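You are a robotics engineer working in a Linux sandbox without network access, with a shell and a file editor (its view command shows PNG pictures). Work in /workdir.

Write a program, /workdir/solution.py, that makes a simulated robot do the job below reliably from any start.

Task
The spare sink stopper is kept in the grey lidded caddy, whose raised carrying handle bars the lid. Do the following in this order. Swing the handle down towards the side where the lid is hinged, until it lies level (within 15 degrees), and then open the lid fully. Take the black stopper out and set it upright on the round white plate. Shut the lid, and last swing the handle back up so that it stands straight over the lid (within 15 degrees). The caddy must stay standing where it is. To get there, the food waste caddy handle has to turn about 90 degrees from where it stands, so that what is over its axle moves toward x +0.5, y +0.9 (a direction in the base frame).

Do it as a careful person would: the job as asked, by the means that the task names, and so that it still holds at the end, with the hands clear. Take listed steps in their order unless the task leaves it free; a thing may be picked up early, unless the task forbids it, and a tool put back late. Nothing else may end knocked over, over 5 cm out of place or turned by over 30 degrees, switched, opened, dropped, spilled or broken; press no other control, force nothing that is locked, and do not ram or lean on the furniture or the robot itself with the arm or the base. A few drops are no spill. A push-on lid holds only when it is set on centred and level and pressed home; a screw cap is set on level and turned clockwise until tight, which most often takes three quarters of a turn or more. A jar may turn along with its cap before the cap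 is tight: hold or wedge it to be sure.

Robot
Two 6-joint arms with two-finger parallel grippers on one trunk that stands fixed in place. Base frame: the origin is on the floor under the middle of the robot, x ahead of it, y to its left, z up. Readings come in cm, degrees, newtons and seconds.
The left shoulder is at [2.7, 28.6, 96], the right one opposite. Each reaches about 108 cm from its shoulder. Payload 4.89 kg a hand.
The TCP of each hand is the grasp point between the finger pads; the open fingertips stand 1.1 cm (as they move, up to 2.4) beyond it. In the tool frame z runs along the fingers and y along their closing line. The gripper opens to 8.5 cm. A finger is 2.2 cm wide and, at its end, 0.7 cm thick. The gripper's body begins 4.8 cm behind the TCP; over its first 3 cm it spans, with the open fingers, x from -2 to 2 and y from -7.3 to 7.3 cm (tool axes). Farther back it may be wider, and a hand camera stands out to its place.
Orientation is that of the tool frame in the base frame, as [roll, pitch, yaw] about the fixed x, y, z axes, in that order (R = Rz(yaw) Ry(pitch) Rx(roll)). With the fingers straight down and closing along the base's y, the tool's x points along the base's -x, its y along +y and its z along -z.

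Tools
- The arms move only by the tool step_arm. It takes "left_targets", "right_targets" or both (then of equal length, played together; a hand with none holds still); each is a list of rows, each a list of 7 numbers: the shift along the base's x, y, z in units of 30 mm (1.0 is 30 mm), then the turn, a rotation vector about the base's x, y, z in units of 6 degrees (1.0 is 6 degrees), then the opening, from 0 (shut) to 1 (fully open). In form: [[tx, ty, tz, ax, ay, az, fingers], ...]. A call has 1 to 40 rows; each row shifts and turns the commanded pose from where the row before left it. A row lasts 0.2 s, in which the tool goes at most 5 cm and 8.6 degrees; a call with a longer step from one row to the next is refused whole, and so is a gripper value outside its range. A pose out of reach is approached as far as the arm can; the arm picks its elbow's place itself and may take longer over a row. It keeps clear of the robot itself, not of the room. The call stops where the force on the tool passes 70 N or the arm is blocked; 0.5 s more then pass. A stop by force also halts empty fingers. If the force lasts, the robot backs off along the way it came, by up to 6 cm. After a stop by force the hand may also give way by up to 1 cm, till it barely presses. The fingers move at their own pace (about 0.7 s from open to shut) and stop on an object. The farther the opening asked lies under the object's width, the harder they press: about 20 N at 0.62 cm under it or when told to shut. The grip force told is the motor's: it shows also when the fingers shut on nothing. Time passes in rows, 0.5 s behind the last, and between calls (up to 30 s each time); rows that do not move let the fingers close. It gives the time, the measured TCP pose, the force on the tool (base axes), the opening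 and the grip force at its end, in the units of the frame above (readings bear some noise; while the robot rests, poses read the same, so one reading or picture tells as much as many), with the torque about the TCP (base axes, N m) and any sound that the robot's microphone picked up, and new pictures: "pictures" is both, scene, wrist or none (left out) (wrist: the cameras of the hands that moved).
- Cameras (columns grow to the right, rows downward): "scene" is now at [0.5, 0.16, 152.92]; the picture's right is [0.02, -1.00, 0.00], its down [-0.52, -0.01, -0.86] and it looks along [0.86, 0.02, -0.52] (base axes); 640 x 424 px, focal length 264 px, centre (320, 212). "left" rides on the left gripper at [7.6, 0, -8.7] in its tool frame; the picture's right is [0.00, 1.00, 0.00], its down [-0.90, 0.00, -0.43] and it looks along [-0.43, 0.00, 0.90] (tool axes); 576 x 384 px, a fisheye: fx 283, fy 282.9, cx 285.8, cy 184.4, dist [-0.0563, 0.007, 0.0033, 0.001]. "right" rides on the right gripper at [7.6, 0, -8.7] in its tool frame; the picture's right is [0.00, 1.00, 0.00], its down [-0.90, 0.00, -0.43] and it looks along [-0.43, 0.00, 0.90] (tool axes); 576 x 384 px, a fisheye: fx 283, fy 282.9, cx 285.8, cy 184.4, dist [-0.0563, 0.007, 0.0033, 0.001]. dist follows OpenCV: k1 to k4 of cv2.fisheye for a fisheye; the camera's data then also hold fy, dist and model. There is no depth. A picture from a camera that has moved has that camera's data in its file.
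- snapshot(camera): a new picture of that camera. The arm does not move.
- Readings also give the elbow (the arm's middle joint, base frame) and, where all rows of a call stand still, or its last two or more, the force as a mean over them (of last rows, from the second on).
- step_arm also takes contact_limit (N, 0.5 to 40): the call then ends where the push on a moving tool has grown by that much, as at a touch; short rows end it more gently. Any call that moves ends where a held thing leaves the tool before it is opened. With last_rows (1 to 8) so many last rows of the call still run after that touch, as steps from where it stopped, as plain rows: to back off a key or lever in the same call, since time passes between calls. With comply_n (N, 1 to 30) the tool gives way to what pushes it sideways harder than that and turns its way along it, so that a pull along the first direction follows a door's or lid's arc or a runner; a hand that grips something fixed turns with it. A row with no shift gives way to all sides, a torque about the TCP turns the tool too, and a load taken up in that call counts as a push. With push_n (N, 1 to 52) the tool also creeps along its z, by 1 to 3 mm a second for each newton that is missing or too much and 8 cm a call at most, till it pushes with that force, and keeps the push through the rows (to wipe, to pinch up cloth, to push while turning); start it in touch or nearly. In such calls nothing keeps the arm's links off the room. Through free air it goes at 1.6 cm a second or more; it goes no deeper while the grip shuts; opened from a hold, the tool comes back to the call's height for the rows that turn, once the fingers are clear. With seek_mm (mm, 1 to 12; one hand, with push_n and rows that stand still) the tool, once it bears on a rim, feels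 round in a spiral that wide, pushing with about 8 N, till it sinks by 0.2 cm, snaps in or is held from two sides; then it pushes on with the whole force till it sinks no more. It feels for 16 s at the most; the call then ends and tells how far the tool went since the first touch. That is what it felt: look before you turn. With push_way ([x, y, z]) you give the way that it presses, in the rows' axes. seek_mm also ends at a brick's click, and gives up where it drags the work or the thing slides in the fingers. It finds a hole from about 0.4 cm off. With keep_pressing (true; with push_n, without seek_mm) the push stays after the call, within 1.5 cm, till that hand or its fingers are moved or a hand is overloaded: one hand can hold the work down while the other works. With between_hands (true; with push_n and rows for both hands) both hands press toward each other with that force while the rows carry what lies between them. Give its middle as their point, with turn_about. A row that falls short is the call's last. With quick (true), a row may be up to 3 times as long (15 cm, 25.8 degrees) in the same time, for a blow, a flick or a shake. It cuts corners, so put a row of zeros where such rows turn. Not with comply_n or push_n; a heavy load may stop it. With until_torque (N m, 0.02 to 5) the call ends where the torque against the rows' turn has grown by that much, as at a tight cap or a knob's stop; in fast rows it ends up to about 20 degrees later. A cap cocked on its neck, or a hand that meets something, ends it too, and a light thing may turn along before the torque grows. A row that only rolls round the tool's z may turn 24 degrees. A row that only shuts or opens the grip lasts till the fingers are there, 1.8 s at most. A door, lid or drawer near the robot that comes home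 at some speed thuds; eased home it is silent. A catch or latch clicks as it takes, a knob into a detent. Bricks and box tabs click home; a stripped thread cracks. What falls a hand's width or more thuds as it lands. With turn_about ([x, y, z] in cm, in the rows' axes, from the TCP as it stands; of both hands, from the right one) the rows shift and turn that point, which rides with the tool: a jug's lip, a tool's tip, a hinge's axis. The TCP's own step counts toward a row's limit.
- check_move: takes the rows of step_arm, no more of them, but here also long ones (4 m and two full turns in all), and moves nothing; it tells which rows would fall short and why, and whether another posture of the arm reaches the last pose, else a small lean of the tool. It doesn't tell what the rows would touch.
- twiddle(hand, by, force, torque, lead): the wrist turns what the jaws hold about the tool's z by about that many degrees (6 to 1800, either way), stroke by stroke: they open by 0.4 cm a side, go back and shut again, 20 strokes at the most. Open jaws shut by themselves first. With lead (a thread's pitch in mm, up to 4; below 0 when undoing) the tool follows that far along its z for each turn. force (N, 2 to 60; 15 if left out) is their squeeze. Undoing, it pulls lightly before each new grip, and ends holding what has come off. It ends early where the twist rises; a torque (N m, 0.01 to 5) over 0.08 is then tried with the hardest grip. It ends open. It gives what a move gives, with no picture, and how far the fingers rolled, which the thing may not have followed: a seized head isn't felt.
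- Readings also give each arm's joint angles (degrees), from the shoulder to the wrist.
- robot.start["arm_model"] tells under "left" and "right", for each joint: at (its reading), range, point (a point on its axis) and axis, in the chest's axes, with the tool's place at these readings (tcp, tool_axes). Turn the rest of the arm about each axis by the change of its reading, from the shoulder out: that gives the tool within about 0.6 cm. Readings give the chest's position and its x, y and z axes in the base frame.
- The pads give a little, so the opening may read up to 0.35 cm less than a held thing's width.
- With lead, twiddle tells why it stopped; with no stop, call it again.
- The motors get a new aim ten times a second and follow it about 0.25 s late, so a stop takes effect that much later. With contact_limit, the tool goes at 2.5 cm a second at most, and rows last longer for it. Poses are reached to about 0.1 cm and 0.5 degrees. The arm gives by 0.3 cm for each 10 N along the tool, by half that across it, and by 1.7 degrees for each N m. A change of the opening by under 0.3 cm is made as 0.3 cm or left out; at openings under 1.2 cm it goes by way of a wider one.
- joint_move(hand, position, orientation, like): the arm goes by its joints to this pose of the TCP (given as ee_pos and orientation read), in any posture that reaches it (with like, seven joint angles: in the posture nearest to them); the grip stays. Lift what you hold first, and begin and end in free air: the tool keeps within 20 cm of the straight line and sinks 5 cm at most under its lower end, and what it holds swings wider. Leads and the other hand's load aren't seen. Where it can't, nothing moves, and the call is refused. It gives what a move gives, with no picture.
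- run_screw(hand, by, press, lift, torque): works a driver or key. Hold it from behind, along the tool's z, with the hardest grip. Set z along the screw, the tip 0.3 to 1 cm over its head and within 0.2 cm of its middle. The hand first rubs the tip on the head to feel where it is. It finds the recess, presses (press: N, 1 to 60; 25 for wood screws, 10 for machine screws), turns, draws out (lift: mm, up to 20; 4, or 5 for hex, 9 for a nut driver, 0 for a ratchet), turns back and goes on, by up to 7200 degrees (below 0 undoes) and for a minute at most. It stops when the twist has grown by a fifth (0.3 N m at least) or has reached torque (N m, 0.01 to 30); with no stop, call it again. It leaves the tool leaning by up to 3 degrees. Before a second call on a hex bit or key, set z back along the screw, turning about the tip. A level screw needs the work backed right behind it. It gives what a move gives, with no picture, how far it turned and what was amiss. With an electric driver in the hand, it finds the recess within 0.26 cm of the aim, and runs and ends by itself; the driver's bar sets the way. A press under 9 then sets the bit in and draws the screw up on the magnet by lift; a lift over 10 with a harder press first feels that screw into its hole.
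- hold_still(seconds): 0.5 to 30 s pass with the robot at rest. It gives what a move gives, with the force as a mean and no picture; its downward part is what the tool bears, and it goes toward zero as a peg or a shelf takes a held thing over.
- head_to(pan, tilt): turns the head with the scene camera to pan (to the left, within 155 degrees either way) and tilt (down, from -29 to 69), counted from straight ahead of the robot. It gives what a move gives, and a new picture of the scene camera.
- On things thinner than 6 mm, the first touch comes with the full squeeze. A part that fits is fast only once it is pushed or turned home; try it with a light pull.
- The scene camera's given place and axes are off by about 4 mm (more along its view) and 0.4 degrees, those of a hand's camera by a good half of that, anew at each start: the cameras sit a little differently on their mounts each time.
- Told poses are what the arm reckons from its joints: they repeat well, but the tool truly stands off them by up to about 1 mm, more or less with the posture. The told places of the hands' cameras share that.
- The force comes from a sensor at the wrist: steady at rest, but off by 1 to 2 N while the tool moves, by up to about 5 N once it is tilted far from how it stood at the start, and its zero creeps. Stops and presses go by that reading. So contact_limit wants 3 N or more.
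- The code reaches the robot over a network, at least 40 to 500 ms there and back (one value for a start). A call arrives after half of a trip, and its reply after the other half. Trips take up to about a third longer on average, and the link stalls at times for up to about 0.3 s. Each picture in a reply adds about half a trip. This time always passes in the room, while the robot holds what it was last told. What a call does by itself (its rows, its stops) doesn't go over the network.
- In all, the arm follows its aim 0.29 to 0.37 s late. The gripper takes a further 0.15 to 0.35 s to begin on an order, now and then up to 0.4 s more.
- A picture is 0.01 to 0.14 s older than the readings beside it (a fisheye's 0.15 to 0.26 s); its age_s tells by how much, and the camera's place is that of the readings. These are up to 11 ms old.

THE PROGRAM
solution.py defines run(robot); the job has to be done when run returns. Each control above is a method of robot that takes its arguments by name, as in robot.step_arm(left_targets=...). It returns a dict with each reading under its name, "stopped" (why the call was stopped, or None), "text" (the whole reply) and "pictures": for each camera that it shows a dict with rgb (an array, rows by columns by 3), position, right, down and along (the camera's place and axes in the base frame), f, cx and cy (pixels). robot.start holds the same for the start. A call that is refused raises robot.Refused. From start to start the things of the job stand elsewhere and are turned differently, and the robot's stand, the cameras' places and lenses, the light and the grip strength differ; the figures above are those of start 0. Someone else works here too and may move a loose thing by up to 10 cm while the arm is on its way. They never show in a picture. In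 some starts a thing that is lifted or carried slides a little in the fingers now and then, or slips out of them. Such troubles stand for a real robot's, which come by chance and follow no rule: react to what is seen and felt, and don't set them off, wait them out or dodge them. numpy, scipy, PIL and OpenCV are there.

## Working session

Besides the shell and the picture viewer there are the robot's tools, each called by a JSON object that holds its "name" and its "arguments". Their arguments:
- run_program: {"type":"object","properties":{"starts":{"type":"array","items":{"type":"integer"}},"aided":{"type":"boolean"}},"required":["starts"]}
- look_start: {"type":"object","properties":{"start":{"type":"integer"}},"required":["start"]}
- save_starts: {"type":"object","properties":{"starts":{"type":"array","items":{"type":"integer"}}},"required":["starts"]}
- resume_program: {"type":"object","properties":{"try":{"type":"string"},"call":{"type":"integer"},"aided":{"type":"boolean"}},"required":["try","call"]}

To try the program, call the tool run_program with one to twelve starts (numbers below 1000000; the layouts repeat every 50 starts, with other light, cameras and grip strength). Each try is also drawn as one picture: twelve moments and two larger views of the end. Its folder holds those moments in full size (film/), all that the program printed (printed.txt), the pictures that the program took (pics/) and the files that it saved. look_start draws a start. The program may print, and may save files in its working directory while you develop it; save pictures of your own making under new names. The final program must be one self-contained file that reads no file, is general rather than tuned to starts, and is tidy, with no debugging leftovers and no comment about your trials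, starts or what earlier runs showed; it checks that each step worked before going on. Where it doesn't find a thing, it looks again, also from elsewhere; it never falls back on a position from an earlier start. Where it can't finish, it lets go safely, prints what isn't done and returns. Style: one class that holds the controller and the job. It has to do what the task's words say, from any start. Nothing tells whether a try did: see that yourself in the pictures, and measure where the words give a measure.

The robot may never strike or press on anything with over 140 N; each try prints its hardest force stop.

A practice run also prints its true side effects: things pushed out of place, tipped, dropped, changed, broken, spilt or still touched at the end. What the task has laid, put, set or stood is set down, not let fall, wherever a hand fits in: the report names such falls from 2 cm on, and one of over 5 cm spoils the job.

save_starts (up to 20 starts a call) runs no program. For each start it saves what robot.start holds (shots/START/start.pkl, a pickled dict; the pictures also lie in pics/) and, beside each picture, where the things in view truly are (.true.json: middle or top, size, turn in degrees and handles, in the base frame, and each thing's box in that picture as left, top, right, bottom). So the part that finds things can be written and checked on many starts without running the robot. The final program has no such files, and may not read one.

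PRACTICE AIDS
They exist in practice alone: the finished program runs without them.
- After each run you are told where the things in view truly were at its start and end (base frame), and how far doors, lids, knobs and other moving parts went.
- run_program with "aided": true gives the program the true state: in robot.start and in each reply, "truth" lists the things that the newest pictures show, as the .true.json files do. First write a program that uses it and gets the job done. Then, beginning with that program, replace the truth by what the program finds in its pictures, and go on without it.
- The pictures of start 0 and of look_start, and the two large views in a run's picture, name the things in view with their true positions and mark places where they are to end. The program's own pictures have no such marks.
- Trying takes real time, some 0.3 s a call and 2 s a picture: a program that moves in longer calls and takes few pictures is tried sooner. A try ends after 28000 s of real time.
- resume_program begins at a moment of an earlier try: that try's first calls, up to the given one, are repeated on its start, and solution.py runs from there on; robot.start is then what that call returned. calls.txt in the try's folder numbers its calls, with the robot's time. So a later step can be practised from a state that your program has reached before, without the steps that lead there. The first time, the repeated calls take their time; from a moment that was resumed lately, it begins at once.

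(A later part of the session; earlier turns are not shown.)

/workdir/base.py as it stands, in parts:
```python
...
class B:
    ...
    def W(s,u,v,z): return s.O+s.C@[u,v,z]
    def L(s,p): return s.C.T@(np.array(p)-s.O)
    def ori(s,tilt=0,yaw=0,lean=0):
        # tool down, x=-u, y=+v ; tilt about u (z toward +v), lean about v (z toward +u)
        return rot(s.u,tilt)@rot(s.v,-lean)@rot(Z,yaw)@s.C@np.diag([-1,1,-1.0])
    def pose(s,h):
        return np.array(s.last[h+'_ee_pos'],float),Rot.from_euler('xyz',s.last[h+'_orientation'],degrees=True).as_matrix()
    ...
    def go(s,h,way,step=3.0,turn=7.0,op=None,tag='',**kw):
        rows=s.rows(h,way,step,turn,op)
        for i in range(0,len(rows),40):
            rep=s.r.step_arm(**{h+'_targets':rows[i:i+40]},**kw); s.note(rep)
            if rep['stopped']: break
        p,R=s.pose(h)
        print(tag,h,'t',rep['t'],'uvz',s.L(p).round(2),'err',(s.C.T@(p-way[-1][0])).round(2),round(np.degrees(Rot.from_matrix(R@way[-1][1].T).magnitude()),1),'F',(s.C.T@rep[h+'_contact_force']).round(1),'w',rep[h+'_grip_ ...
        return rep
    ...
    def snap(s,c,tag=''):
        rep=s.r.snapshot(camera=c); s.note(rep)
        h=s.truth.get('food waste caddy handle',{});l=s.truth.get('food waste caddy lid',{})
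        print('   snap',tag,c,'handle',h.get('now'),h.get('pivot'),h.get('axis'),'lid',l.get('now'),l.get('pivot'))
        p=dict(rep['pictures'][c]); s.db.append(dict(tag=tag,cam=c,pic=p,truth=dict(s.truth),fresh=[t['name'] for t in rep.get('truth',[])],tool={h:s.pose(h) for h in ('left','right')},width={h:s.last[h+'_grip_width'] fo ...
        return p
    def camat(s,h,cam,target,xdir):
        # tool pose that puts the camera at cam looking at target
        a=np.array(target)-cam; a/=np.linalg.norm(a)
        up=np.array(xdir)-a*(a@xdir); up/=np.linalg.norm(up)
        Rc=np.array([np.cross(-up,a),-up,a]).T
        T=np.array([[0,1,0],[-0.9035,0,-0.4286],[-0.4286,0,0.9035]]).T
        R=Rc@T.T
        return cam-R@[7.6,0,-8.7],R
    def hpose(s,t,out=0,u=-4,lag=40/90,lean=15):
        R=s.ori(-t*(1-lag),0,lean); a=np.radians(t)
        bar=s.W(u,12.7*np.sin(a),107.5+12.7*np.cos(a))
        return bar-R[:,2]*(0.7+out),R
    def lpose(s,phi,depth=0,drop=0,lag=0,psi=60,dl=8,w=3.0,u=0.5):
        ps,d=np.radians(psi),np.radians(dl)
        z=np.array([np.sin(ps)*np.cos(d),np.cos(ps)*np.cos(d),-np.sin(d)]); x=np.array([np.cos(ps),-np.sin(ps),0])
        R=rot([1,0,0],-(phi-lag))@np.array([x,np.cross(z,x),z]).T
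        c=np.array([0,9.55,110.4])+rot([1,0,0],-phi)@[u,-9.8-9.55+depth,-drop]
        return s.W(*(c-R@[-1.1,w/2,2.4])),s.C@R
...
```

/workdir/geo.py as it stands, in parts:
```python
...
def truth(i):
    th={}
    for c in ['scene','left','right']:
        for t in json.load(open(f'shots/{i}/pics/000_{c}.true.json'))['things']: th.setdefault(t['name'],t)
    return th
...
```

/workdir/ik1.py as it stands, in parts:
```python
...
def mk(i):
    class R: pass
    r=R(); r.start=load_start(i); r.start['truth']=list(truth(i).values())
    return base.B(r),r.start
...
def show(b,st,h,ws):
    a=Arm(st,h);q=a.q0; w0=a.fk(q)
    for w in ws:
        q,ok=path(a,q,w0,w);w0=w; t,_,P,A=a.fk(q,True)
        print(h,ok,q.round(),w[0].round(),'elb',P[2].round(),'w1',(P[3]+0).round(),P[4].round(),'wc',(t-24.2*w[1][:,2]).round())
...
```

View /workdir/v/a.png

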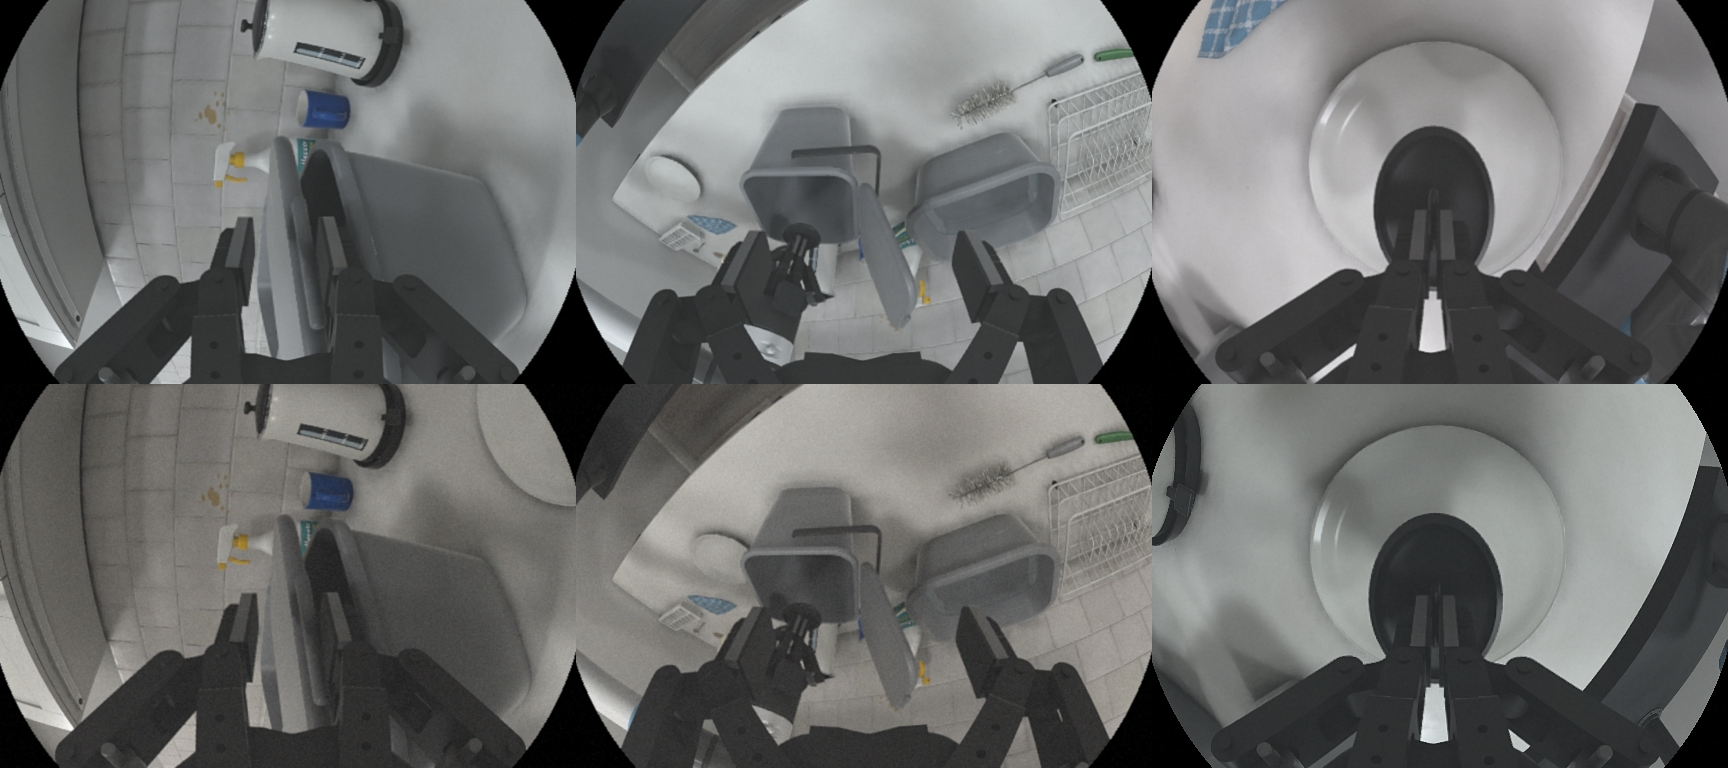

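```bash
cd /workdir; cat > clr.py <<'E'
from ik1 import *
def rr(u,v,a,b,r):
    x=np.abs(u)-(a-r);y=np.abs(v)-(b-r)
    return np.hypot(np.maximum(x,0),np.maximum(y,0))+np.minimum(np.maximum(x,y),0)-r
def slab(d,z,z0,z1):
    e=np.maximum(z0-z,z-z1); return np.hypot(np.maximum(d,0),np.maximum(e,0))+np.minimum(np.maximum(d,e),0)
def sdf(P):
    u,v,z=P.T; k=np.clip((z-91.5)/17.7,0,1)
    return np.minimum(slab(rr(u,v,11.05,9.65,3.9),z,109.2,111.8),slab(rr(u,v,8.3+2.2*k,7.2+1.9*k,3.3),z,91.5,109.2))
def handpts(w):
    P=[]
    for s in (1,-1):
        for x in np.linspace(-1.1,1.1,5):
            for z,t in [(2.4,0.75),(1.5,0.8),(0.5,1.2),(-1,1.5)]:
                P+=[(x,s*w/2,z),(x,s*(w/2+t),z)]
        for x in (-1.9,0,1.9): P+=[(x,s*(w/2+2.9),-2),(x,s*(w/2+4),-4.5),(x,s*6.8,-7)]
    for y in (-1.8,1.8): P+=[(6.3,y,-9.2),(8.8,y,-8),(10,y,-10.5)]
    for y in (-3,3): P+=[(-5.9,y,-7.9),(-5.9,y,-12.3)]
    return np.array(P)
def hp(b,t,lean,u,depth,lagf,out=0):
    R=b.ori(-(t-lagf(t)),0,lean); a=np.radians(t)
    bar=b.W(u,12.7*np.sin(a),107.5+12.7*np.cos(a))
    return bar-R[:,2]*(2.4-depth+out),R
if __name__=='__main__':
  b,st=mk(0)
  for name,lean,u,depth,lagf in [('old',15,-4,1.7,lambda t:t*40/90),
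     ('a',35,-10,1.7,lambda t:np.interp(t,[0,45,75,94],[0,0,15,30])),
     ('b',35,-10.5,1.7,lambda t:np.interp(t,[0,45,75,94],[0,0,15,30])),
     ('c',40,-11,1.9,lambda t:np.interp(t,[0,45,75,94],[0,5,15,30])),
     ('d',40,-11,1.9,lambda t:np.interp(t,[0,45,75,94],[0,10,22,35])),
     ('e',30,-10.5,1.5,lambda t:np.interp(t,[0,45,75,94],[0,5,20,35]))]:
    for w in (2.2,3.2):
      c=[]
      for t in range(50,95,4):
        p,R=hp(b,t,lean,u,depth,lagf); P=(handpts(w)@R.T+p-b.O)@b.C; c.append(sdf(P).min())
      print(name,w,np.round(c,1))
  lagf=lambda t:np.interp(t,[0,45,75,94],[0,10,22,35])
  for i in [22,30,3,6]:
    b,st=mk(i); show(b,st,'left',[hp(b,t,40,-11,1.9,lagf) for t in (0,60,94)]+[hp(b,94,40,-11,1.9,lagf,6)])
E
python3 clr.py
```

```text
old 2.2 [ 1.5  1.1  1.   0.7 -0.  -0.3 -0.1  0.1  0.3  0.8  1.1  1.2]
old 3.2 [ 1.5  1.3  1.4  1.   0.3 -0.2 -0.5 -0.3 -0.1  0.3  0.7  0.8]
a 2.2 [1.4 1.2 1.1 1.4 0.9 0.8 0.8 1.  1.1 1.2 1.5 2. ]
a 3.2 [1.3 1.2 1.3 1.6 1.1 0.7 0.6 0.8 0.9 1.  1.1 1.5]
b 2.2 [1.6 1.5 1.4 1.5 1.1 1.  1.  1.2 1.4 1.5 1.7 2.1]
b 3.2 [1.5 1.4 1.6 1.8 1.3 1.  0.9 1.  1.2 1.3 1.3 1.7]
c 2.2 [1.6 1.5 1.5 1.4 1.1 1.  1.1 1.3 1.4 1.5 1.7 2.2]
c 3.2 [1.7 1.5 1.7 1.7 1.2 1.  0.9 1.1 1.2 1.3 1.4 1.8]
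d 2.2 [1.8 1.6 1.7 1.2 1.  0.9 1.  1.2 1.4 1.5 1.8 2.2]
d 3.2 [1.8 1.7 1.9 1.4 1.  0.8 0.8 1.  1.1 1.2 1.4 1.8]
e 2.2 [2.  1.8 1.8 1.6 1.3 1.1 1.1 1.3 1.5 1.6 1.8 2.2]
e 3.2 [2.  1.8 1.9 1.8 1.4 1.1 1.  1.1 1.2 1.3 1.4 1.7]
left True [  0. -13. 109. 132.  71. -24.] [ 57.  21. 121.] elb [ -3.  41. 137.] w1 [ 36.  41. 133.] [ 36.  28. 133.] wc [ 44.  28. 139.]
left True [-24.   1. 104. 100.  34. -40.] [ 63.  30. 114.] elb [  7.  42. 138.] w1 [ 42.  57. 128.] [ 47.  45. 128.] wc [ 56.  49. 127.]
left True [-27.  10. 106.  89.  26. -51.] [ 64.  32. 107.] elb [ 13.  45. 138.] w1 [ 44.  61. 121.] [ 50.  49. 121.] wc [ 58.  53. 116.]
left True [-33.   9. 101.  73.  29. -61.] [ 62.  37. 109.] elb [ 12.  45. 138.] w1 [ 43.  65. 125.] [ 50.  54. 125.] wc [ 57.  59. 119.]
left True [ 19. -18. 113. 135.  83.  -9.] [ 47.  11. 121.] elb [ -6.  45. 136.] w1 [ 30.  33. 133.] [ 26.  21. 133.] wc [ 34.  18. 139.]
left True [-16. -14. 120. 113.  34. -25.] [ 53.  20. 114.] elb [ -3.  39. 137.] w1 [ 33.  49. 126.] [ 36.  37. 126.] wc [ 46.  39. 127.]
left True [-20.  -5. 125. 106.  24. -36.] [ 54.  22. 107.] elb [  3.  40. 138.] w1 [ 35.  52. 119.] [ 39.  40. 119.] wc [ 48.  43. 116.]
left True [-28.  -8. 120.  82.  27. -53.] [ 52.  27. 109.] elb [  1.  39. 138.] w1 [ 33.  56. 124.] [ 39.  45. 124.] wc [ 47.  49. 119.]
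left True [ 14.  -6. 104. 137.  80. -12.] [ 57.  11. 121.] elb [  2.  42. 138.] w1 [ 39.  33. 133.] [ 36.  20. 133.] wc [ 44.  18. 139.]
left True [-13.   2. 108. 121.  34. -20.] [ 63.  20. 114.] elb [  7.  42. 138.] w1 [ 43.  50. 125.] [ 46.  37. 125.] wc [ 56.  39. 127.]
left True [-16.  10. 112. 117.  23. -26.] [ 64.  22. 107.] elb [ 13.  43. 138.] w1 [ 45.  53. 117.] [ 49.  41. 117.] wc [ 58.  43. 116.]
left True [-23.   6. 109.  96.  25. -42.] [ 62.  27. 109.] elb [ 10.  43. 138.] w1 [ 43.  57. 122.] [ 48.  45. 122.] wc [ 57.  49. 119.]
left True [  0. -27. 118. 127.  71. -24.] [ 47.  21. 121.] elb [-13.  41. 134.] w1 [ 26.  41. 133.] [ 26.  28. 133.] wc [ 34.  28. 139.]
left True [-30. -14. 115.  87.  35. -50.] [ 53.  30. 114.] elb [ -2.  36. 137.] w1 [ 31.  56. 130.] [ 37.  45. 130.] wc [ 46.  49. 127.]
left True [-33.  -3. 117.  78.  29. -62.] [ 54.  32. 107.] elb [  5.  40. 138.] w1 [ 35.  60. 122.] [ 41.  49. 122.] wc [ 48.  53. 116.]
left True [-40.  -3. 112.  63.  34. -72.] [ 52.  37. 109.] elb [  5.  40. 138.] w1 [ 33.  64. 126.] [ 41.  54. 126.] wc [ 47.  59. 119.]
```

```bash
cd /workdir; python3 - <<'E'
s=open('base.py').read()
a=s.index('    def hpose');b=s.index('    def lpose')
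s=s[:a]+'''    def hpose(s,t,out=0):
        R=s.ori(-(t-np.interp(t,[0,45,75,94],[0,5,20,35])),0,30); a=np.radians(t)
        bar=s.W(-10.4,12.7*np.sin(a),107.5+12.7*np.cos(a))
        return bar-R[:,2]*(0.8+out),R
'''+s[b:]
open('base.py','w').write(s)
E
cat > e5.py <<'E'
def run(robot):
    b=B(robot); W=b.W
    import io,contextlib
    def q(*a,**k):
        with contextlib.redirect_stdout(io.StringIO()): rep=b.go(*a,**k)
        return rep
    def st(tag,rep=None):
        with contextlib.redirect_stdout(io.StringIO()): b.snap('left')
        h=b.truth['food waste caddy handle'];l=b.truth['food waste caddy lid']
        print(tag,'H',h['now'],'L',l['now'],'v %.2f'%((b.L(h['pivot'])[1]+b.L(l['pivot'])[1]-9.55+b.L(l['handles'][0])[1]+10.15*1)/3 if l['now']<0.5 else b.L(h['pivot'])[1]),'w',b.last['left_grip_width'],'thud' if rep and 'thud' in rep['text'] else '',end=' | ')
    q('right',[b.camat('right',W(8,-44,132),W(0,0,110),-Z)],op=1.0)
    q('left',[b.hpose(0,7)],op=0.5); q('left',[b.hpose(0)],step=1.5); q('left',[b.hpose(0)]*4,op=2.2/8.5)
    st('h',q('left',[b.hpose(t) for t in range(5,91,5)]))
    st('o',q('left',[b.hpose(92,0,),b.hpose(92,6)],op=2.8/8.5,step=1))
    p,R=b.pose('left')
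    q('left',[(p+[0,0,12],R),b.camat('left',W(-18,-11,133),W(1,0,111),-Z),(b.lpose(0,-5)[0]+[0,0,4],b.lpose(0)[1]),b.lpose(0,-3,0.5)],op=3/8.5)
    for d in (0,0.2,0.4,0.6,0.8): st(f'd{d}',q('left',[b.lpose(0,d,0.6)],step=0.3))
    print()
    b.O=np.array(b.truth['food waste caddy handle']['pivot'])*[1,1,0]
    for f in (0,2,4): st(f'f{f}',q('left',[b.lpose(f,0.3,0.0)],step=0.3))
    st('in',q('left',[b.lpose(6,0.6,0.0),b.lpose(6,1.3,0.0)],step=0.3))
    for d in (0.6,0.4,0.3,0.2,0.1,0,-0.1,-0.2,-0.3): st(f'd{d}',q('left',[b.lpose(6,d,0.0)],step=0.2))
    print()
E
cat base.py e5.py > solution.py
```

```text
(no output)
```

{"name": "run_program", "arguments": {"starts": [6,1], "aided": true}}

```text
start 6: the program ran to its end; ended at 49 s after 45 calls; force stops 0; side effects: scraps bin lid is still touched; picture: runs/007_start6/film.png
truly, at the start (base frame, cm): food waste caddy handle middle [57.0, 15.0, 116.9], turned to 0.0 degrees (shut -94.0, open 94.0); food waste caddy lid middle [57.0, 14.9, 111.0], turned to -0.0 degrees (shut 0.0, open 108.0); side plate middle [39.9, -30.8, 92.5], turned -88.0 degrees
truly, at the end (base frame, cm): food waste caddy handle middle [61.9, 23.6, 106.8], turned to -94.0 degrees (shut -94.0, open 94.0); food waste caddy lid middle [57.3, 15.4, 112.0], turned to 5.5 degrees (shut 0.0, open 108.0); side plate middle [39.9, -30.8, 92.5], turned -88.0 degrees; food waste caddy middle [57.3, 15.4, 100.9], turned -30.0 degrees; kettle switch middle [77.8, -9.4, 95.3], turned to 0.0 degrees (shut 0.0, open 14.0); kettle lid middle [88.8, -9.8, 113.0], turned to -0.0 degrees (shut 0.0, open 82.0); kettle middle [87.3, -12.2, 102.9], turned -120.0 degrees
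truly, parts that move: food waste caddy handle turns from -94 (shut) to 94 (open) degrees: 0 at the start, -94 to 0 on the way, -94 at the end; food waste caddy lid turns from 0 (shut) to 108 (open) degrees: -0 at the start, -0 to 6.8 on the way, 5.5 at the end; spray bottle trigger turns from 0 (shut) to 20 (open) degrees: -0 at the start, -0 to -0 on the way, -0 at the end; kettle switch turns from 0 (shut) to 14 (open) degrees: 0 at the start, 0 to 0 on the way, 0 at the end; kettle lid turns from 0 (shut) to 82 (open) degrees: -0 at the start, -0 to -0 on the way, -0 at the end
h H -92.9 L -0.0 v -0.02 w 2.24  | o H -94.0 L -0.0 v -0.02 w 2.84  | d0 H -94.0 L -0.0 v -0.02 w 2.84  | d0.2 H -94.0 L -0.0 v -0.02 w 2.84  | d0.4 H -94.0 L -0.0 v 0.07 w 2.84  | d0.6 H -94.0 L -0.0 v 0.29 w 2.84  | d0.8 H -94.0 L -0.0 v 0.50 w 2.84  | 
f0 H -94.0 L 0.1 v 0.01 w 2.88  | f2 H -94.0 L 2.1 v 0.00 w 2.84  | f4 H -94.0 L 4.0 v 0.00 w 2.88  | in H -94.0 L 6.8 v 0.00 w 2.84  | d0.6 H -94.0 L 6.3 v 0.00 w 2.84  | d0.4 H -94.0 L 6.4 v 0.00 w 2.88  | d0.3 H -94.0 L 6.0 v 0.00 w 2.84  | d0.2 H -94.0 L 5.9 v 0.00 w 2.84  | d0.1 H -94.0 L 6.0 v 0.00 w 2.84  | d0 H -94.0 L 5.9 v 0.00 w 2.84  | d-0.1 H -94.0 L 5.6 v 0.00 w 2.84  | d-0.2 H -94.0 L 5.7 v 0.00 w 2.84  | d-0.3 H -94.0 L 5.5 v 0.00 w 2.84  |

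start 1: the program ran to its end; ended at 47 s after 45 calls; force stops 0; side effects: scraps bin lid is still touched; picture: runs/007_start1/film.png
truly, at the start (base frame, cm): food waste caddy handle middle [62.0, 10.0, 116.9], turned to 0.0 degrees (shut -94.0, open 94.0); food waste caddy lid middle [62.0, 9.9, 111.0], turned to -0.0 degrees (shut 0.0, open 108.0); side plate middle [58.4, -18.1, 92.5], turned 162.0 degrees
truly, at the end (base frame, cm): food waste caddy handle middle [66.9, 18.5, 106.8], turned to -94.0 degrees (shut -94.0, open 94.0); food waste caddy lid middle [62.3, 10.4, 112.1], turned to 6.4 degrees (shut 0.0, open 108.0); side plate middle [58.4, -18.1, 92.5], turned 162.0 degrees; food waste caddy middle [62.3, 10.4, 100.9], turned -30.0 degrees; kettle switch middle [82.8, -14.4, 95.3], turned to 0.0 degrees (shut 0.0, open 14.0); kettle lid middle [93.8, -14.8, 113.0], turned to -0.0 degrees (shut 0.0, open 82.0); kettle middle [92.3, -17.2, 102.9], turned -120.0 degrees
truly, parts that move: food waste caddy handle turns from -94 (shut) to 94 (open) degrees: 0 at the start, -94 to 0 on the way, -94 at the end; food waste caddy lid turns from 0 (shut) to 108 (open) degrees: -0 at the start, -0 to 7.7 on the way, 6.4 at the end; spray bottle trigger turns from 0 (shut) to 20 (open) degrees: -0 at the start, -0 to -0 on the way, -0 at the end; kettle switch turns from 0 (shut) to 14 (open) degrees: 0 at the start, 0 to 0 on the way, 0 at the end; kettle lid turns from 0 (shut) to 82 (open) degrees: -0 at the start, -0 to -0 on the way, -0 at the end
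h H -92.6 L -0.0 v -0.01 w 2.24  | o H -94.0 L -0.0 v -0.02 w 2.85  | d0 H -94.0 L -0.0 v -0.02 w 2.85  | d0.2 H -94.0 L -0.0 v -0.02 w 2.85  | d0.4 H -94.0 L -0.0 v 0.03 w 2.85  | d0.6 H -94.0 L -0.0 v 0.26 w 2.85  | d0.8 H -94.0 L -0.0 v 0.47 w 2.85  | 
f0 H -94.0 L 0.5 v 0.00 w 2.88  | f2 H -94.0 L 2.8 v 0.00 w 2.85  | f4 H -94.0 L 4.8 v 0.00 w 2.85  | in H -94.0 L 7.7 v 0.00 w 2.85  | d0.6 H -94.0 L 7.0 v 0.00 w 2.85  | d0.4 H -94.0 L 6.8 v 0.00 w 2.85  | d0.3 H -94.0 L 6.7 v 0.00 w 2.85  | d0.2 H -94.0 L 6.6 v 0.00 w 2.85  | d0.1 H -94.0 L 6.7 v 0.00 w 2.85  | d0 H -94.0 L 6.7 v 0.00 w 2.85  | d-0.1 H -94.0 L 6.5 v 0.00 w 2.85  | d-0.2 H -94.0 L 6.2 v 0.00 w 2.85  | d-0.3 H -94.0 L 6.4 v 0.00 w 2.85  |
```

```bash
cd /workdir && ls && cat geo.py && cat base.py && cat e4.py
```

```text
base.py
clr.py
e1.py
e2.py
e3.py
e4.py
e5.py
geo.py
ik1.py
ik2.py
mont.py
pics
runs
shots
solution.py
start0
summ.py
v
import numpy as np, pickle, json, cv2
from scipy.spatial.transform import Rotation as Rot
from PIL import Image
def load_start(i): return pickle.load(open(f'shots/{i}/start.pkl','rb'))
def truth(i):
    th={}
    for c in ['scene','left','right']:
        for t in json.load(open(f'shots/{i}/pics/000_{c}.true.json'))['things']: th.setdefault(t['name'],t)
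    return th
def loadpic(path):
    p=json.load(open(path.replace('.png','.json')))
    for k in ['position','right','down','along','dist']:
        if k in p: p[k]=np.array(p[k],float)
    p['rgb']=np.array(Image.open(path).convert('RGB'))
    return p
def axes(p): return np.array([p['right'],p['down'],p['along']],float)
def project(p,X):
    X=np.asarray(X,float); c=(X-p['position'])@axes(p).T
    x,y,z=c[...,0],c[...,1],c[...,2]
    if p.get('model')=='fisheye':
        r=np.hypot(x,y)+1e-12; t=np.arctan2(r,z); k=p['dist']
        td=t*(1+k[0]*t**2+k[1]*t**4+k[2]*t**6+k[3]*t**8)
        return np.stack([p['f']*td*x/r+p['cx'],p['fy']*td*y/r+p['cy']],-1)
    return np.stack([p['f']*x/z+p['cx'],p.get('fy',p['f'])*y/z+p['cy']],-1)
def ray(p,uv):
    uv=np.asarray(uv,float)
    a=(uv[...,0]-p['cx'])/p['f']; b=(uv[...,1]-p['cy'])/p.get('fy',p['f'])
    if p.get('model')=='fisheye':
        td=np.hypot(a,b)+1e-12; t=td.copy(); k=p['dist']
        for _ in range(10): t=td/(1+k[0]*t**2+k[1]*t**4+k[2]*t**6+k[3]*t**8)
        c=np.stack([np.sin(t)*a/td,np.sin(t)*b/td,np.cos(t)],-1)
    else:
        c=np.stack([a,b,np.ones_like(a)],-1); c/=np.linalg.norm(c,axis=-1,keepdims=True)
    return c@axes(p)
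def onz(p,uv,z):
    d=ray(p,uv); return p['position']+d*((z-p['position'][2])/d[...,2])[...,None]
def triang(obs):
    A=np.zeros((3,3));b=np.zeros(3)
    for p,uv in obs:
        d=ray(p,uv);M=np.eye(3)-np.outer(d,d);A+=M;b+=M@p['position']
    X=np.linalg.solve(A,b)
    return X,[float(np.linalg.norm(project(p,X)-uv)) for p,uv in obs]
class Arm:
    def __init__(s,start,hand):
        m=start['arm_model'][hand]; s.m=m
        idx=[0,1,3,4,5,6]
        s.q0=np.array(m['at'])[idx]; s.rng=np.array(m['range'])[idx]
        s.P=np.array(m['point'])[idx]+np.array(start['chest position']); s.A=np.array(m['axis'])[idx]
        s.tcp=np.array(m['tcp'])+np.array(start['chest position']); s.R=np.array(m['tool_axes']).T
    def fk(s,q,pts=False):
        R=np.eye(3);t=np.zeros(3);out=[];ax=[]
        for p,a,d in zip(s.P,s.A,np.radians(q-s.q0)):
            out.append(R@p+t);ax.append(R@a)
            Ri=Rot.from_rotvec(a/np.linalg.norm(a)*d).as_matrix()
            t=R@(p-Ri@p)+t;R=R@Ri
        if pts: return R@s.tcp+t,R@s.R,np.array(out),np.array(ax)
        return R@s.tcp+t,R@s.R
    def ik(s,p,R,q):
        q=np.array(q,float)
        for _ in range(100):
            t,Rc,P,A=s.fk(q,True)
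            e=np.r_[p-t,30*Rot.from_matrix(R@Rc.T).as_rotvec()]
            if np.linalg.norm(e)<0.02: return q,True
            J=np.vstack([np.cross(A,t-P).T,30*A.T])
            dq=np.degrees(np.linalg.solve(J.T@J+1.0*np.eye(6),J.T@e))
            q=np.clip(q+dq*min(1,15/np.abs(dq).max()),s.rng[:,0],s.rng[:,1])
        return q,False
from PIL import ImageDraw
def frame(c,yaw=-30):
    O=np.array([c[0],c[1],0.]); a=np.radians(yaw)
    return O,np.array([[np.cos(a),-np.sin(a),0],[np.sin(a),np.cos(a),0],[0,0,1]])
def local(p,c,yaw=-30):
    O,C=frame(c,yaw); q=dict(p); q['position']=C.T@(p['position']-O)
    for k in ['right','down','along']: q[k]=C.T@p[k]
    return q
def rect(p,ax,val,r0,r1,s=30,grid=True,gain=None):
    # plane ax=val ; horizontal axis = first remaining, vertical= second (up)
    o=[k for k in range(3) if k!=ax]
    a=np.arange(r0[0],r0[1],1/s); b=np.arange(r1[1],r1[0],-1/s)
    X=np.zeros((len(b),len(a),3)); X[...,ax]=val; X[...,o[0]]=a[None]; X[...,o[1]]=b[:,None]
    uv=project(p,X).astype(np.float32)
    im=cv2.remap(p['rgb'],uv[...,0],uv[...,1],cv2.INTER_CUBIC)
    if gain: im=np.clip((im.astype(float)-gain[0])*255/(gain[1]-gain[0]),0,255).astype(np.uint8)
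    im=Image.fromarray(im); d=ImageDraw.Draw(im)
    if grid:
        for x in range(int(np.ceil(r0[0])),int(r0[1])+1):
            for y in range(int(np.ceil(r1[0])),int(r1[1])+1):
                px,py=(x-r0[0])*s,(r1[1]-y)*s; d.point([(px,py),(px+1,py),(px,py+1),(px+1,py+1)],fill=(255,0,0) if x%5 and y%5 else (0,255,0))
            if x%2==0: d.text(((x-r0[0])*s,2),str(x),fill=(255,255,0))
        for y in range(int(np.ceil(r1[0])),int(r1[1])+1):
            if y%2==0: d.text((2,(r1[1]-y)*s-5),str(y),fill=(255,255,0))
    return im
def hcat(ims,out,cols=None):
    cols=cols or len(ims); w=max(i.width for i in ims);h=max(i.height for i in ims)
    W=Image.new('RGB',(w*cols,h*((len(ims)+cols-1)//cols)))
    for k,i in enumerate(ims): W.paste(i,((k%cols)*w,(k//cols)*h))
    W.save(out)
import numpy as np, json, pickle
from scipy.spatial.transform import Rotation as Rot
Z=np.array([0,0,1.0])
def rot(axis,deg): 
    a=np.asarray(axis,float); return Rot.from_rotvec(a/np.linalg.norm(a)*np.radians(deg)).as_matrix()
class B:
    def __init__(s,robot):
        s.r=robot; s.last=robot.start; s.open={'left':1.0,'right':1.0}; s.n=0
        s.truth={}; s.db=[]
        s.note(robot.start)
        h=s.truth['food waste caddy handle']
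        s.O=np.array(h['pivot'],float); s.O[2]=0
        s.u=rot(Z,-30)@[1,0,0]; s.v=np.cross(Z,s.u)
        s.C=np.array([s.u,s.v,Z]).T
    def note(s,rep):
        if 'left_ee_pos' in rep: s.last=rep
        t=rep.get('truth')
        if t:
            if isinstance(t,dict): t=t.get('things',t)
            for x in t: s.truth[x['name']]=x
    def W(s,u,v,z): return s.O+s.C@[u,v,z]
    def L(s,p): return s.C.T@(np.array(p)-s.O)
    def ori(s,tilt=0,yaw=0,lean=0):
        # tool down, x=-u, y=+v ; tilt about u (z toward +v), lean about v (z toward +u)
        return rot(s.u,tilt)@rot(s.v,-lean)@rot(Z,yaw)@s.C@np.diag([-1,1,-1.0])
    def pose(s,h):
        return np.array(s.last[h+'_ee_pos'],float),Rot.from_euler('xyz',s.last[h+'_orientation'],degrees=True).as_matrix()
    def rows(s,h,way,step=3.0,turn=7.0,op=None):
        p,R=s.pose(h); out=[]
        for w in way:
            q,Q=w[0],w[1]
            if len(w)>2: s.open[h]=w[2]
            elif op is not None: s.open[h]=op
            d=q-p; rv=np.degrees(Rot.from_matrix(Q@R.T).as_rotvec())
            n=max(1,int(np.ceil(max(np.linalg.norm(d)/step,np.linalg.norm(rv)/turn))))
            out+=[[float(x) for x in (*(d/n/3),*(rv/n/6),s.open[h])]]*n
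            p,R=q,Q
        return out
    def go(s,h,way,step=3.0,turn=7.0,op=None,tag='',**kw):
        rows=s.rows(h,way,step,turn,op)
        for i in range(0,len(rows),40):
            rep=s.r.step_arm(**{h+'_targets':rows[i:i+40]},**kw); s.note(rep)
            if rep['stopped']: break
        p,R=s.pose(h)
        print(tag,h,'t',rep['t'],'uvz',s.L(p).round(2),'err',(s.C.T@(p-way[-1][0])).round(2),round(np.degrees(Rot.from_matrix(R@way[-1][1].T).magnitude()),1),'F',(s.C.T@rep[h+'_contact_force']).round(1),'w',rep[h+'_grip_width'],rep[h+'_finger_force'],'q',rep[h+'_joint angles'],'STOP '+str(rep['stopped']) if rep['stopped'] else '', [l for l in rep['text'].split('\n') if 'sound' in l.lower() or 'hear' in l.lower()] or '')
        return rep
    def grip(s,h,op,tag='grip'):
        p,R=s.pose(h); s.open[h]=op
        rep=s.r.step_arm(**{h+'_targets':[[0,0,0,0,0,0,op]]*5}); s.note(rep)
        print(tag,h,rep[h+'_grip_width'],rep[h+'_finger_force'],'F',(s.C.T@rep[h+'_contact_force']).round(1))
        return rep
    def snap(s,c,tag=''):
        rep=s.r.snapshot(camera=c); s.note(rep)
        h=s.truth.get('food waste caddy handle',{});l=s.truth.get('food waste caddy lid',{})
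        print('   snap',tag,c,'handle',h.get('now'),h.get('pivot'),h.get('axis'),'lid',l.get('now'),l.get('pivot'))
        p=dict(rep['pictures'][c]); s.db.append(dict(tag=tag,cam=c,pic=p,truth=dict(s.truth),fresh=[t['name'] for t in rep.get('truth',[])],tool={h:s.pose(h) for h in ('left','right')},width={h:s.last[h+'_grip_width'] for h in ('left','right')}))
        return p
    def camat(s,h,cam,target,xdir):
        # tool pose that puts the camera at cam looking at target
        a=np.array(target)-cam; a/=np.linalg.norm(a)
        up=np.array(xdir)-a*(a@xdir); up/=np.linalg.norm(up)
        Rc=np.array([np.cross(-up,a),-up,a]).T
        T=np.array([[0,1,0],[-0.9035,0,-0.4286],[-0.4286,0,0.9035]]).T
        R=Rc@T.T
        return cam-R@[7.6,0,-8.7],R
    def hpose(s,t,out=0):
        R=s.ori(-(t-np.interp(t,[0,45,75,94],[0,5,20,35])),0,30); a=np.radians(t)
        bar=s.W(-10.4,12.7*np.sin(a),107.5+12.7*np.cos(a))
        return bar-R[:,2]*(0.8+out),R
    def lpose(s,phi,depth=0,drop=0,lag=0,psi=60,dl=8,w=3.0,u=0.5):
        ps,d=np.radians(psi),np.radians(dl)
        z=np.array([np.sin(ps)*np.cos(d),np.cos(ps)*np.cos(d),-np.sin(d)]); x=np.array([np.cos(ps),-np.sin(ps),0])
        R=rot([1,0,0],-(phi-lag))@np.array([x,np.cross(z,x),z]).T
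        c=np.array([0,9.55,110.4])+rot([1,0,0],-phi)@[u,-9.8-9.55+depth,-drop]
        return s.W(*(c-R@[-1.1,w/2,2.4])),s.C@R
    def down(s,az,tilt=0,lean=0,towards=None):
        # tool x at base azimuth az, wrist tilted away from the camera side, then leaning toward a point direction
        R=rot(Z,az)@np.diag([1,-1,-1.0])@rot([0,1,0],tilt)
        if lean: R=rot(np.cross(Z,towards),lean)@R
        return R
    def tip(s,p,R): return np.array(p)-2.4*R[:,2],R
def run(robot):
    b=B(robot)
    try: job(robot,b)
    finally: pickle.dump(b.db,open('db.pkl','wb'))
def job(robot,b):
    W=b.W
    def see(tag,cams=('left',)):
        for c in cams: b.snap(c,tag)
        h=b.truth['food waste caddy handle']; b.O=np.array(h['pivot'])*[1,1,0]
        print('     plate',b.truth['side plate']['centre'],'stopper',{k:v for k,v in b.truth.get('sink stopper',{}).items() if k in('centre','yaw','tilt')})
    def park_right(): 
        b.go('right',[b.camat('right',W(8,-44,132),W(0,0,110),-Z)],op=1.0)
    park_right()
    b.go('left',[b.camat('left',W(-10,-16,135),W(1,2,111),-Z)],op=1.0); see('s1')
    b.go('left',[b.camat('left',W(-17,11,135),W(2,-1,111),-Z)],op=1.0); see('s2')
    b.go('left',[b.hpose(0,7)],op=1.0); see('s3')
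    b.go('left',[b.hpose(0)],step=1.5,op=0.5); b.grip('left',2.2/8.5)
    b.go('left',[b.hpose(t) for t in range(5,91,5)])
    b.grip('left',3.0/8.5)
    b.go('left',[b.hpose(90,7)],step=1.5)
    p,R=b.pose('left')
    b.go('left',[(p+[0,0,8],R),b.camat('left',W(-22,4,130),W(0,3,106),-Z)],op=1.0); see('side_down')
    b.go('left',[b.camat('left',W(-8,-11,133),W(1,0,111),-Z)],op=1.0); see('top_down')
    b.go('left',[(b.lpose(0,-5)[0]+[0,0,4],b.lpose(0)[1]),b.lpose(0,-3,0.5)],op=3/8.5); see('before tab')
    b.go('left',[b.lpose(0,0.1,0.6)],step=0.7)
    b.go('left',[b.lpose(f,0.1,0.2) for f in range(1,9)],step=0.5); see('lift')
    b.go('left',[b.lpose(9,1.3,0.3)],step=0.5)
    b.go('left',[b.lpose(f,1.3,0.4,lag=(f-12)/10) for f in range(12,109,4)])
    b.go('left',[b.lpose(106,-4,0.4,lag=10)],step=1)
    b.go('left',[b.camat('left',W(-32,-4,134),W(0,4,114),-Z)],op=1); see('open',('left','scene'))
    b.go('left',[(W(-29,10,132),b.ori(0,0,25))])
    base=np.array([6,-42,0.])-b.O; base/=np.linalg.norm(base)
    az=-30-35
    pl=np.array(b.truth['side plate']['centre'])
    b.go('right',[b.tip([pl[0],pl[1],115],b.down(az,8))],op=1); see('plate',('right',))
    c=b.O
    b.go('right',[b.tip([c[0],c[1],115],b.down(az,8,14,base))],op=4/8.5); see('in0',('right',))
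    c=np.array(b.truth['sink stopper']['centre'])
    R=b.down(az,8)
    b.go('right',[b.tip([c[0],c[1],107],b.down(az,8,5,base))],op=3/8.5,step=2); see('in1',('right',))
    b.go('right',[b.tip([c[0],c[1],102],R)],step=1.5,contact_limit=5); see('in2',('right',))
    c=np.array(b.truth['sink stopper']['centre'])
    b.go('right',[b.tip([c[0],c[1],95],R)],step=1.5,contact_limit=5)
    b.go('right',[b.tip([c[0],c[1],92],R)],step=0.3,contact_limit=4)
    p,R1=b.pose('right'); print('tip z',(p+2.4*R1[:,2]))
    b.go('right',[(p+[0,0,0.05],R)])
    b.grip('right',0)
    def held(tag):
        if b.last['right_grip_width']<0.2:
            see('LOST '+tag,('right','scene')); return False
        return True
    b.go('right',[b.tip([c[0],c[1],102],R),b.tip([c[0],c[1],107],b.down(az,8,5,base)),b.tip([c[0],c[1],115],b.down(az,8,14,base))],step=2)
    if not held('lift'): return
    see('lifted',('right','left','scene'))
    pl=np.array(b.truth['side plate']['centre'])
    b.go('right',[b.tip(W(0,-18,115),b.down(az,8,5,base)),b.tip([pl[0],pl[1],101],R)])
    if not held('carry'): return
    see('over plate',('right','scene'))
    pl=np.array(b.truth['side plate']['centre'])
    b.go('right',[b.tip([pl[0],pl[1],100],R),b.tip([pl[0],pl[1],96],R)])
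    b.go('right',[b.tip([pl[0],pl[1],92],R)],step=0.3,contact_limit=4)
    p,R1=b.pose('right'); print('tip z',(p+2.4*R1[:,2]))
    b.grip('right',0.3)
    b.go('right',[(p+[0,0,3],R)])
    b.go('right',[(p+[0,0,14],R)],op=1); see('placed',('right','scene'))
    park_right()
    b.go('left',[b.camat('left',W(-32,-4,134),W(0,4,114),-Z)],op=1); see('open',('left',))
    b.go('left',[b.lpose(106,-6,0.4,lag=10)],op=3/8.5); see('at open lid')
    b.go('left',[b.lpose(107,1.3,0.4,lag=10)],step=1)
    b.go('left',[b.lpose(f,1.3,0.4,lag=(f-12)/10) for f in range(104,11,-4)]+[b.lpose(7,1.3,0.3)])
    b.go('left',[b.lpose(6,0,0.2)]+[b.lpose(f,0,0.2) for f in range(5,-1,-1)]+[b.lpose(0,0,0.7),b.lpose(0,-3,0.7)],step=0.5); see('shut')
    b.go('left',[(b.lpose(0,-5)[0]+[0,0,6],b.lpose(0)[1]),b.camat('left',W(-8,-11,133),W(1,0,111),-Z),b.camat('left',W(-22,4,130),W(0,3,106),-Z)],op=1.0); see('side_down')
    p,R=b.hpose(92,7)
    b.go('left',[(p+[0,0,8],R),(p,R)],op=3/8.5); see('before handle')
    b.go('left',[b.hpose(93)],step=1.5); b.grip('left',2.2/8.5)
    b.go('left',[b.hpose(t) for t in range(90,-1,-5)]+[b.hpose(-2)])
    b.grip('left',0.5)
    b.go('left',[b.hpose(0,7)],step=1.5)
    b.go('left',[b.camat('left',W(-22,4,135),W(0,3,112),-Z)],op=1); see('end',('left','scene'))
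```

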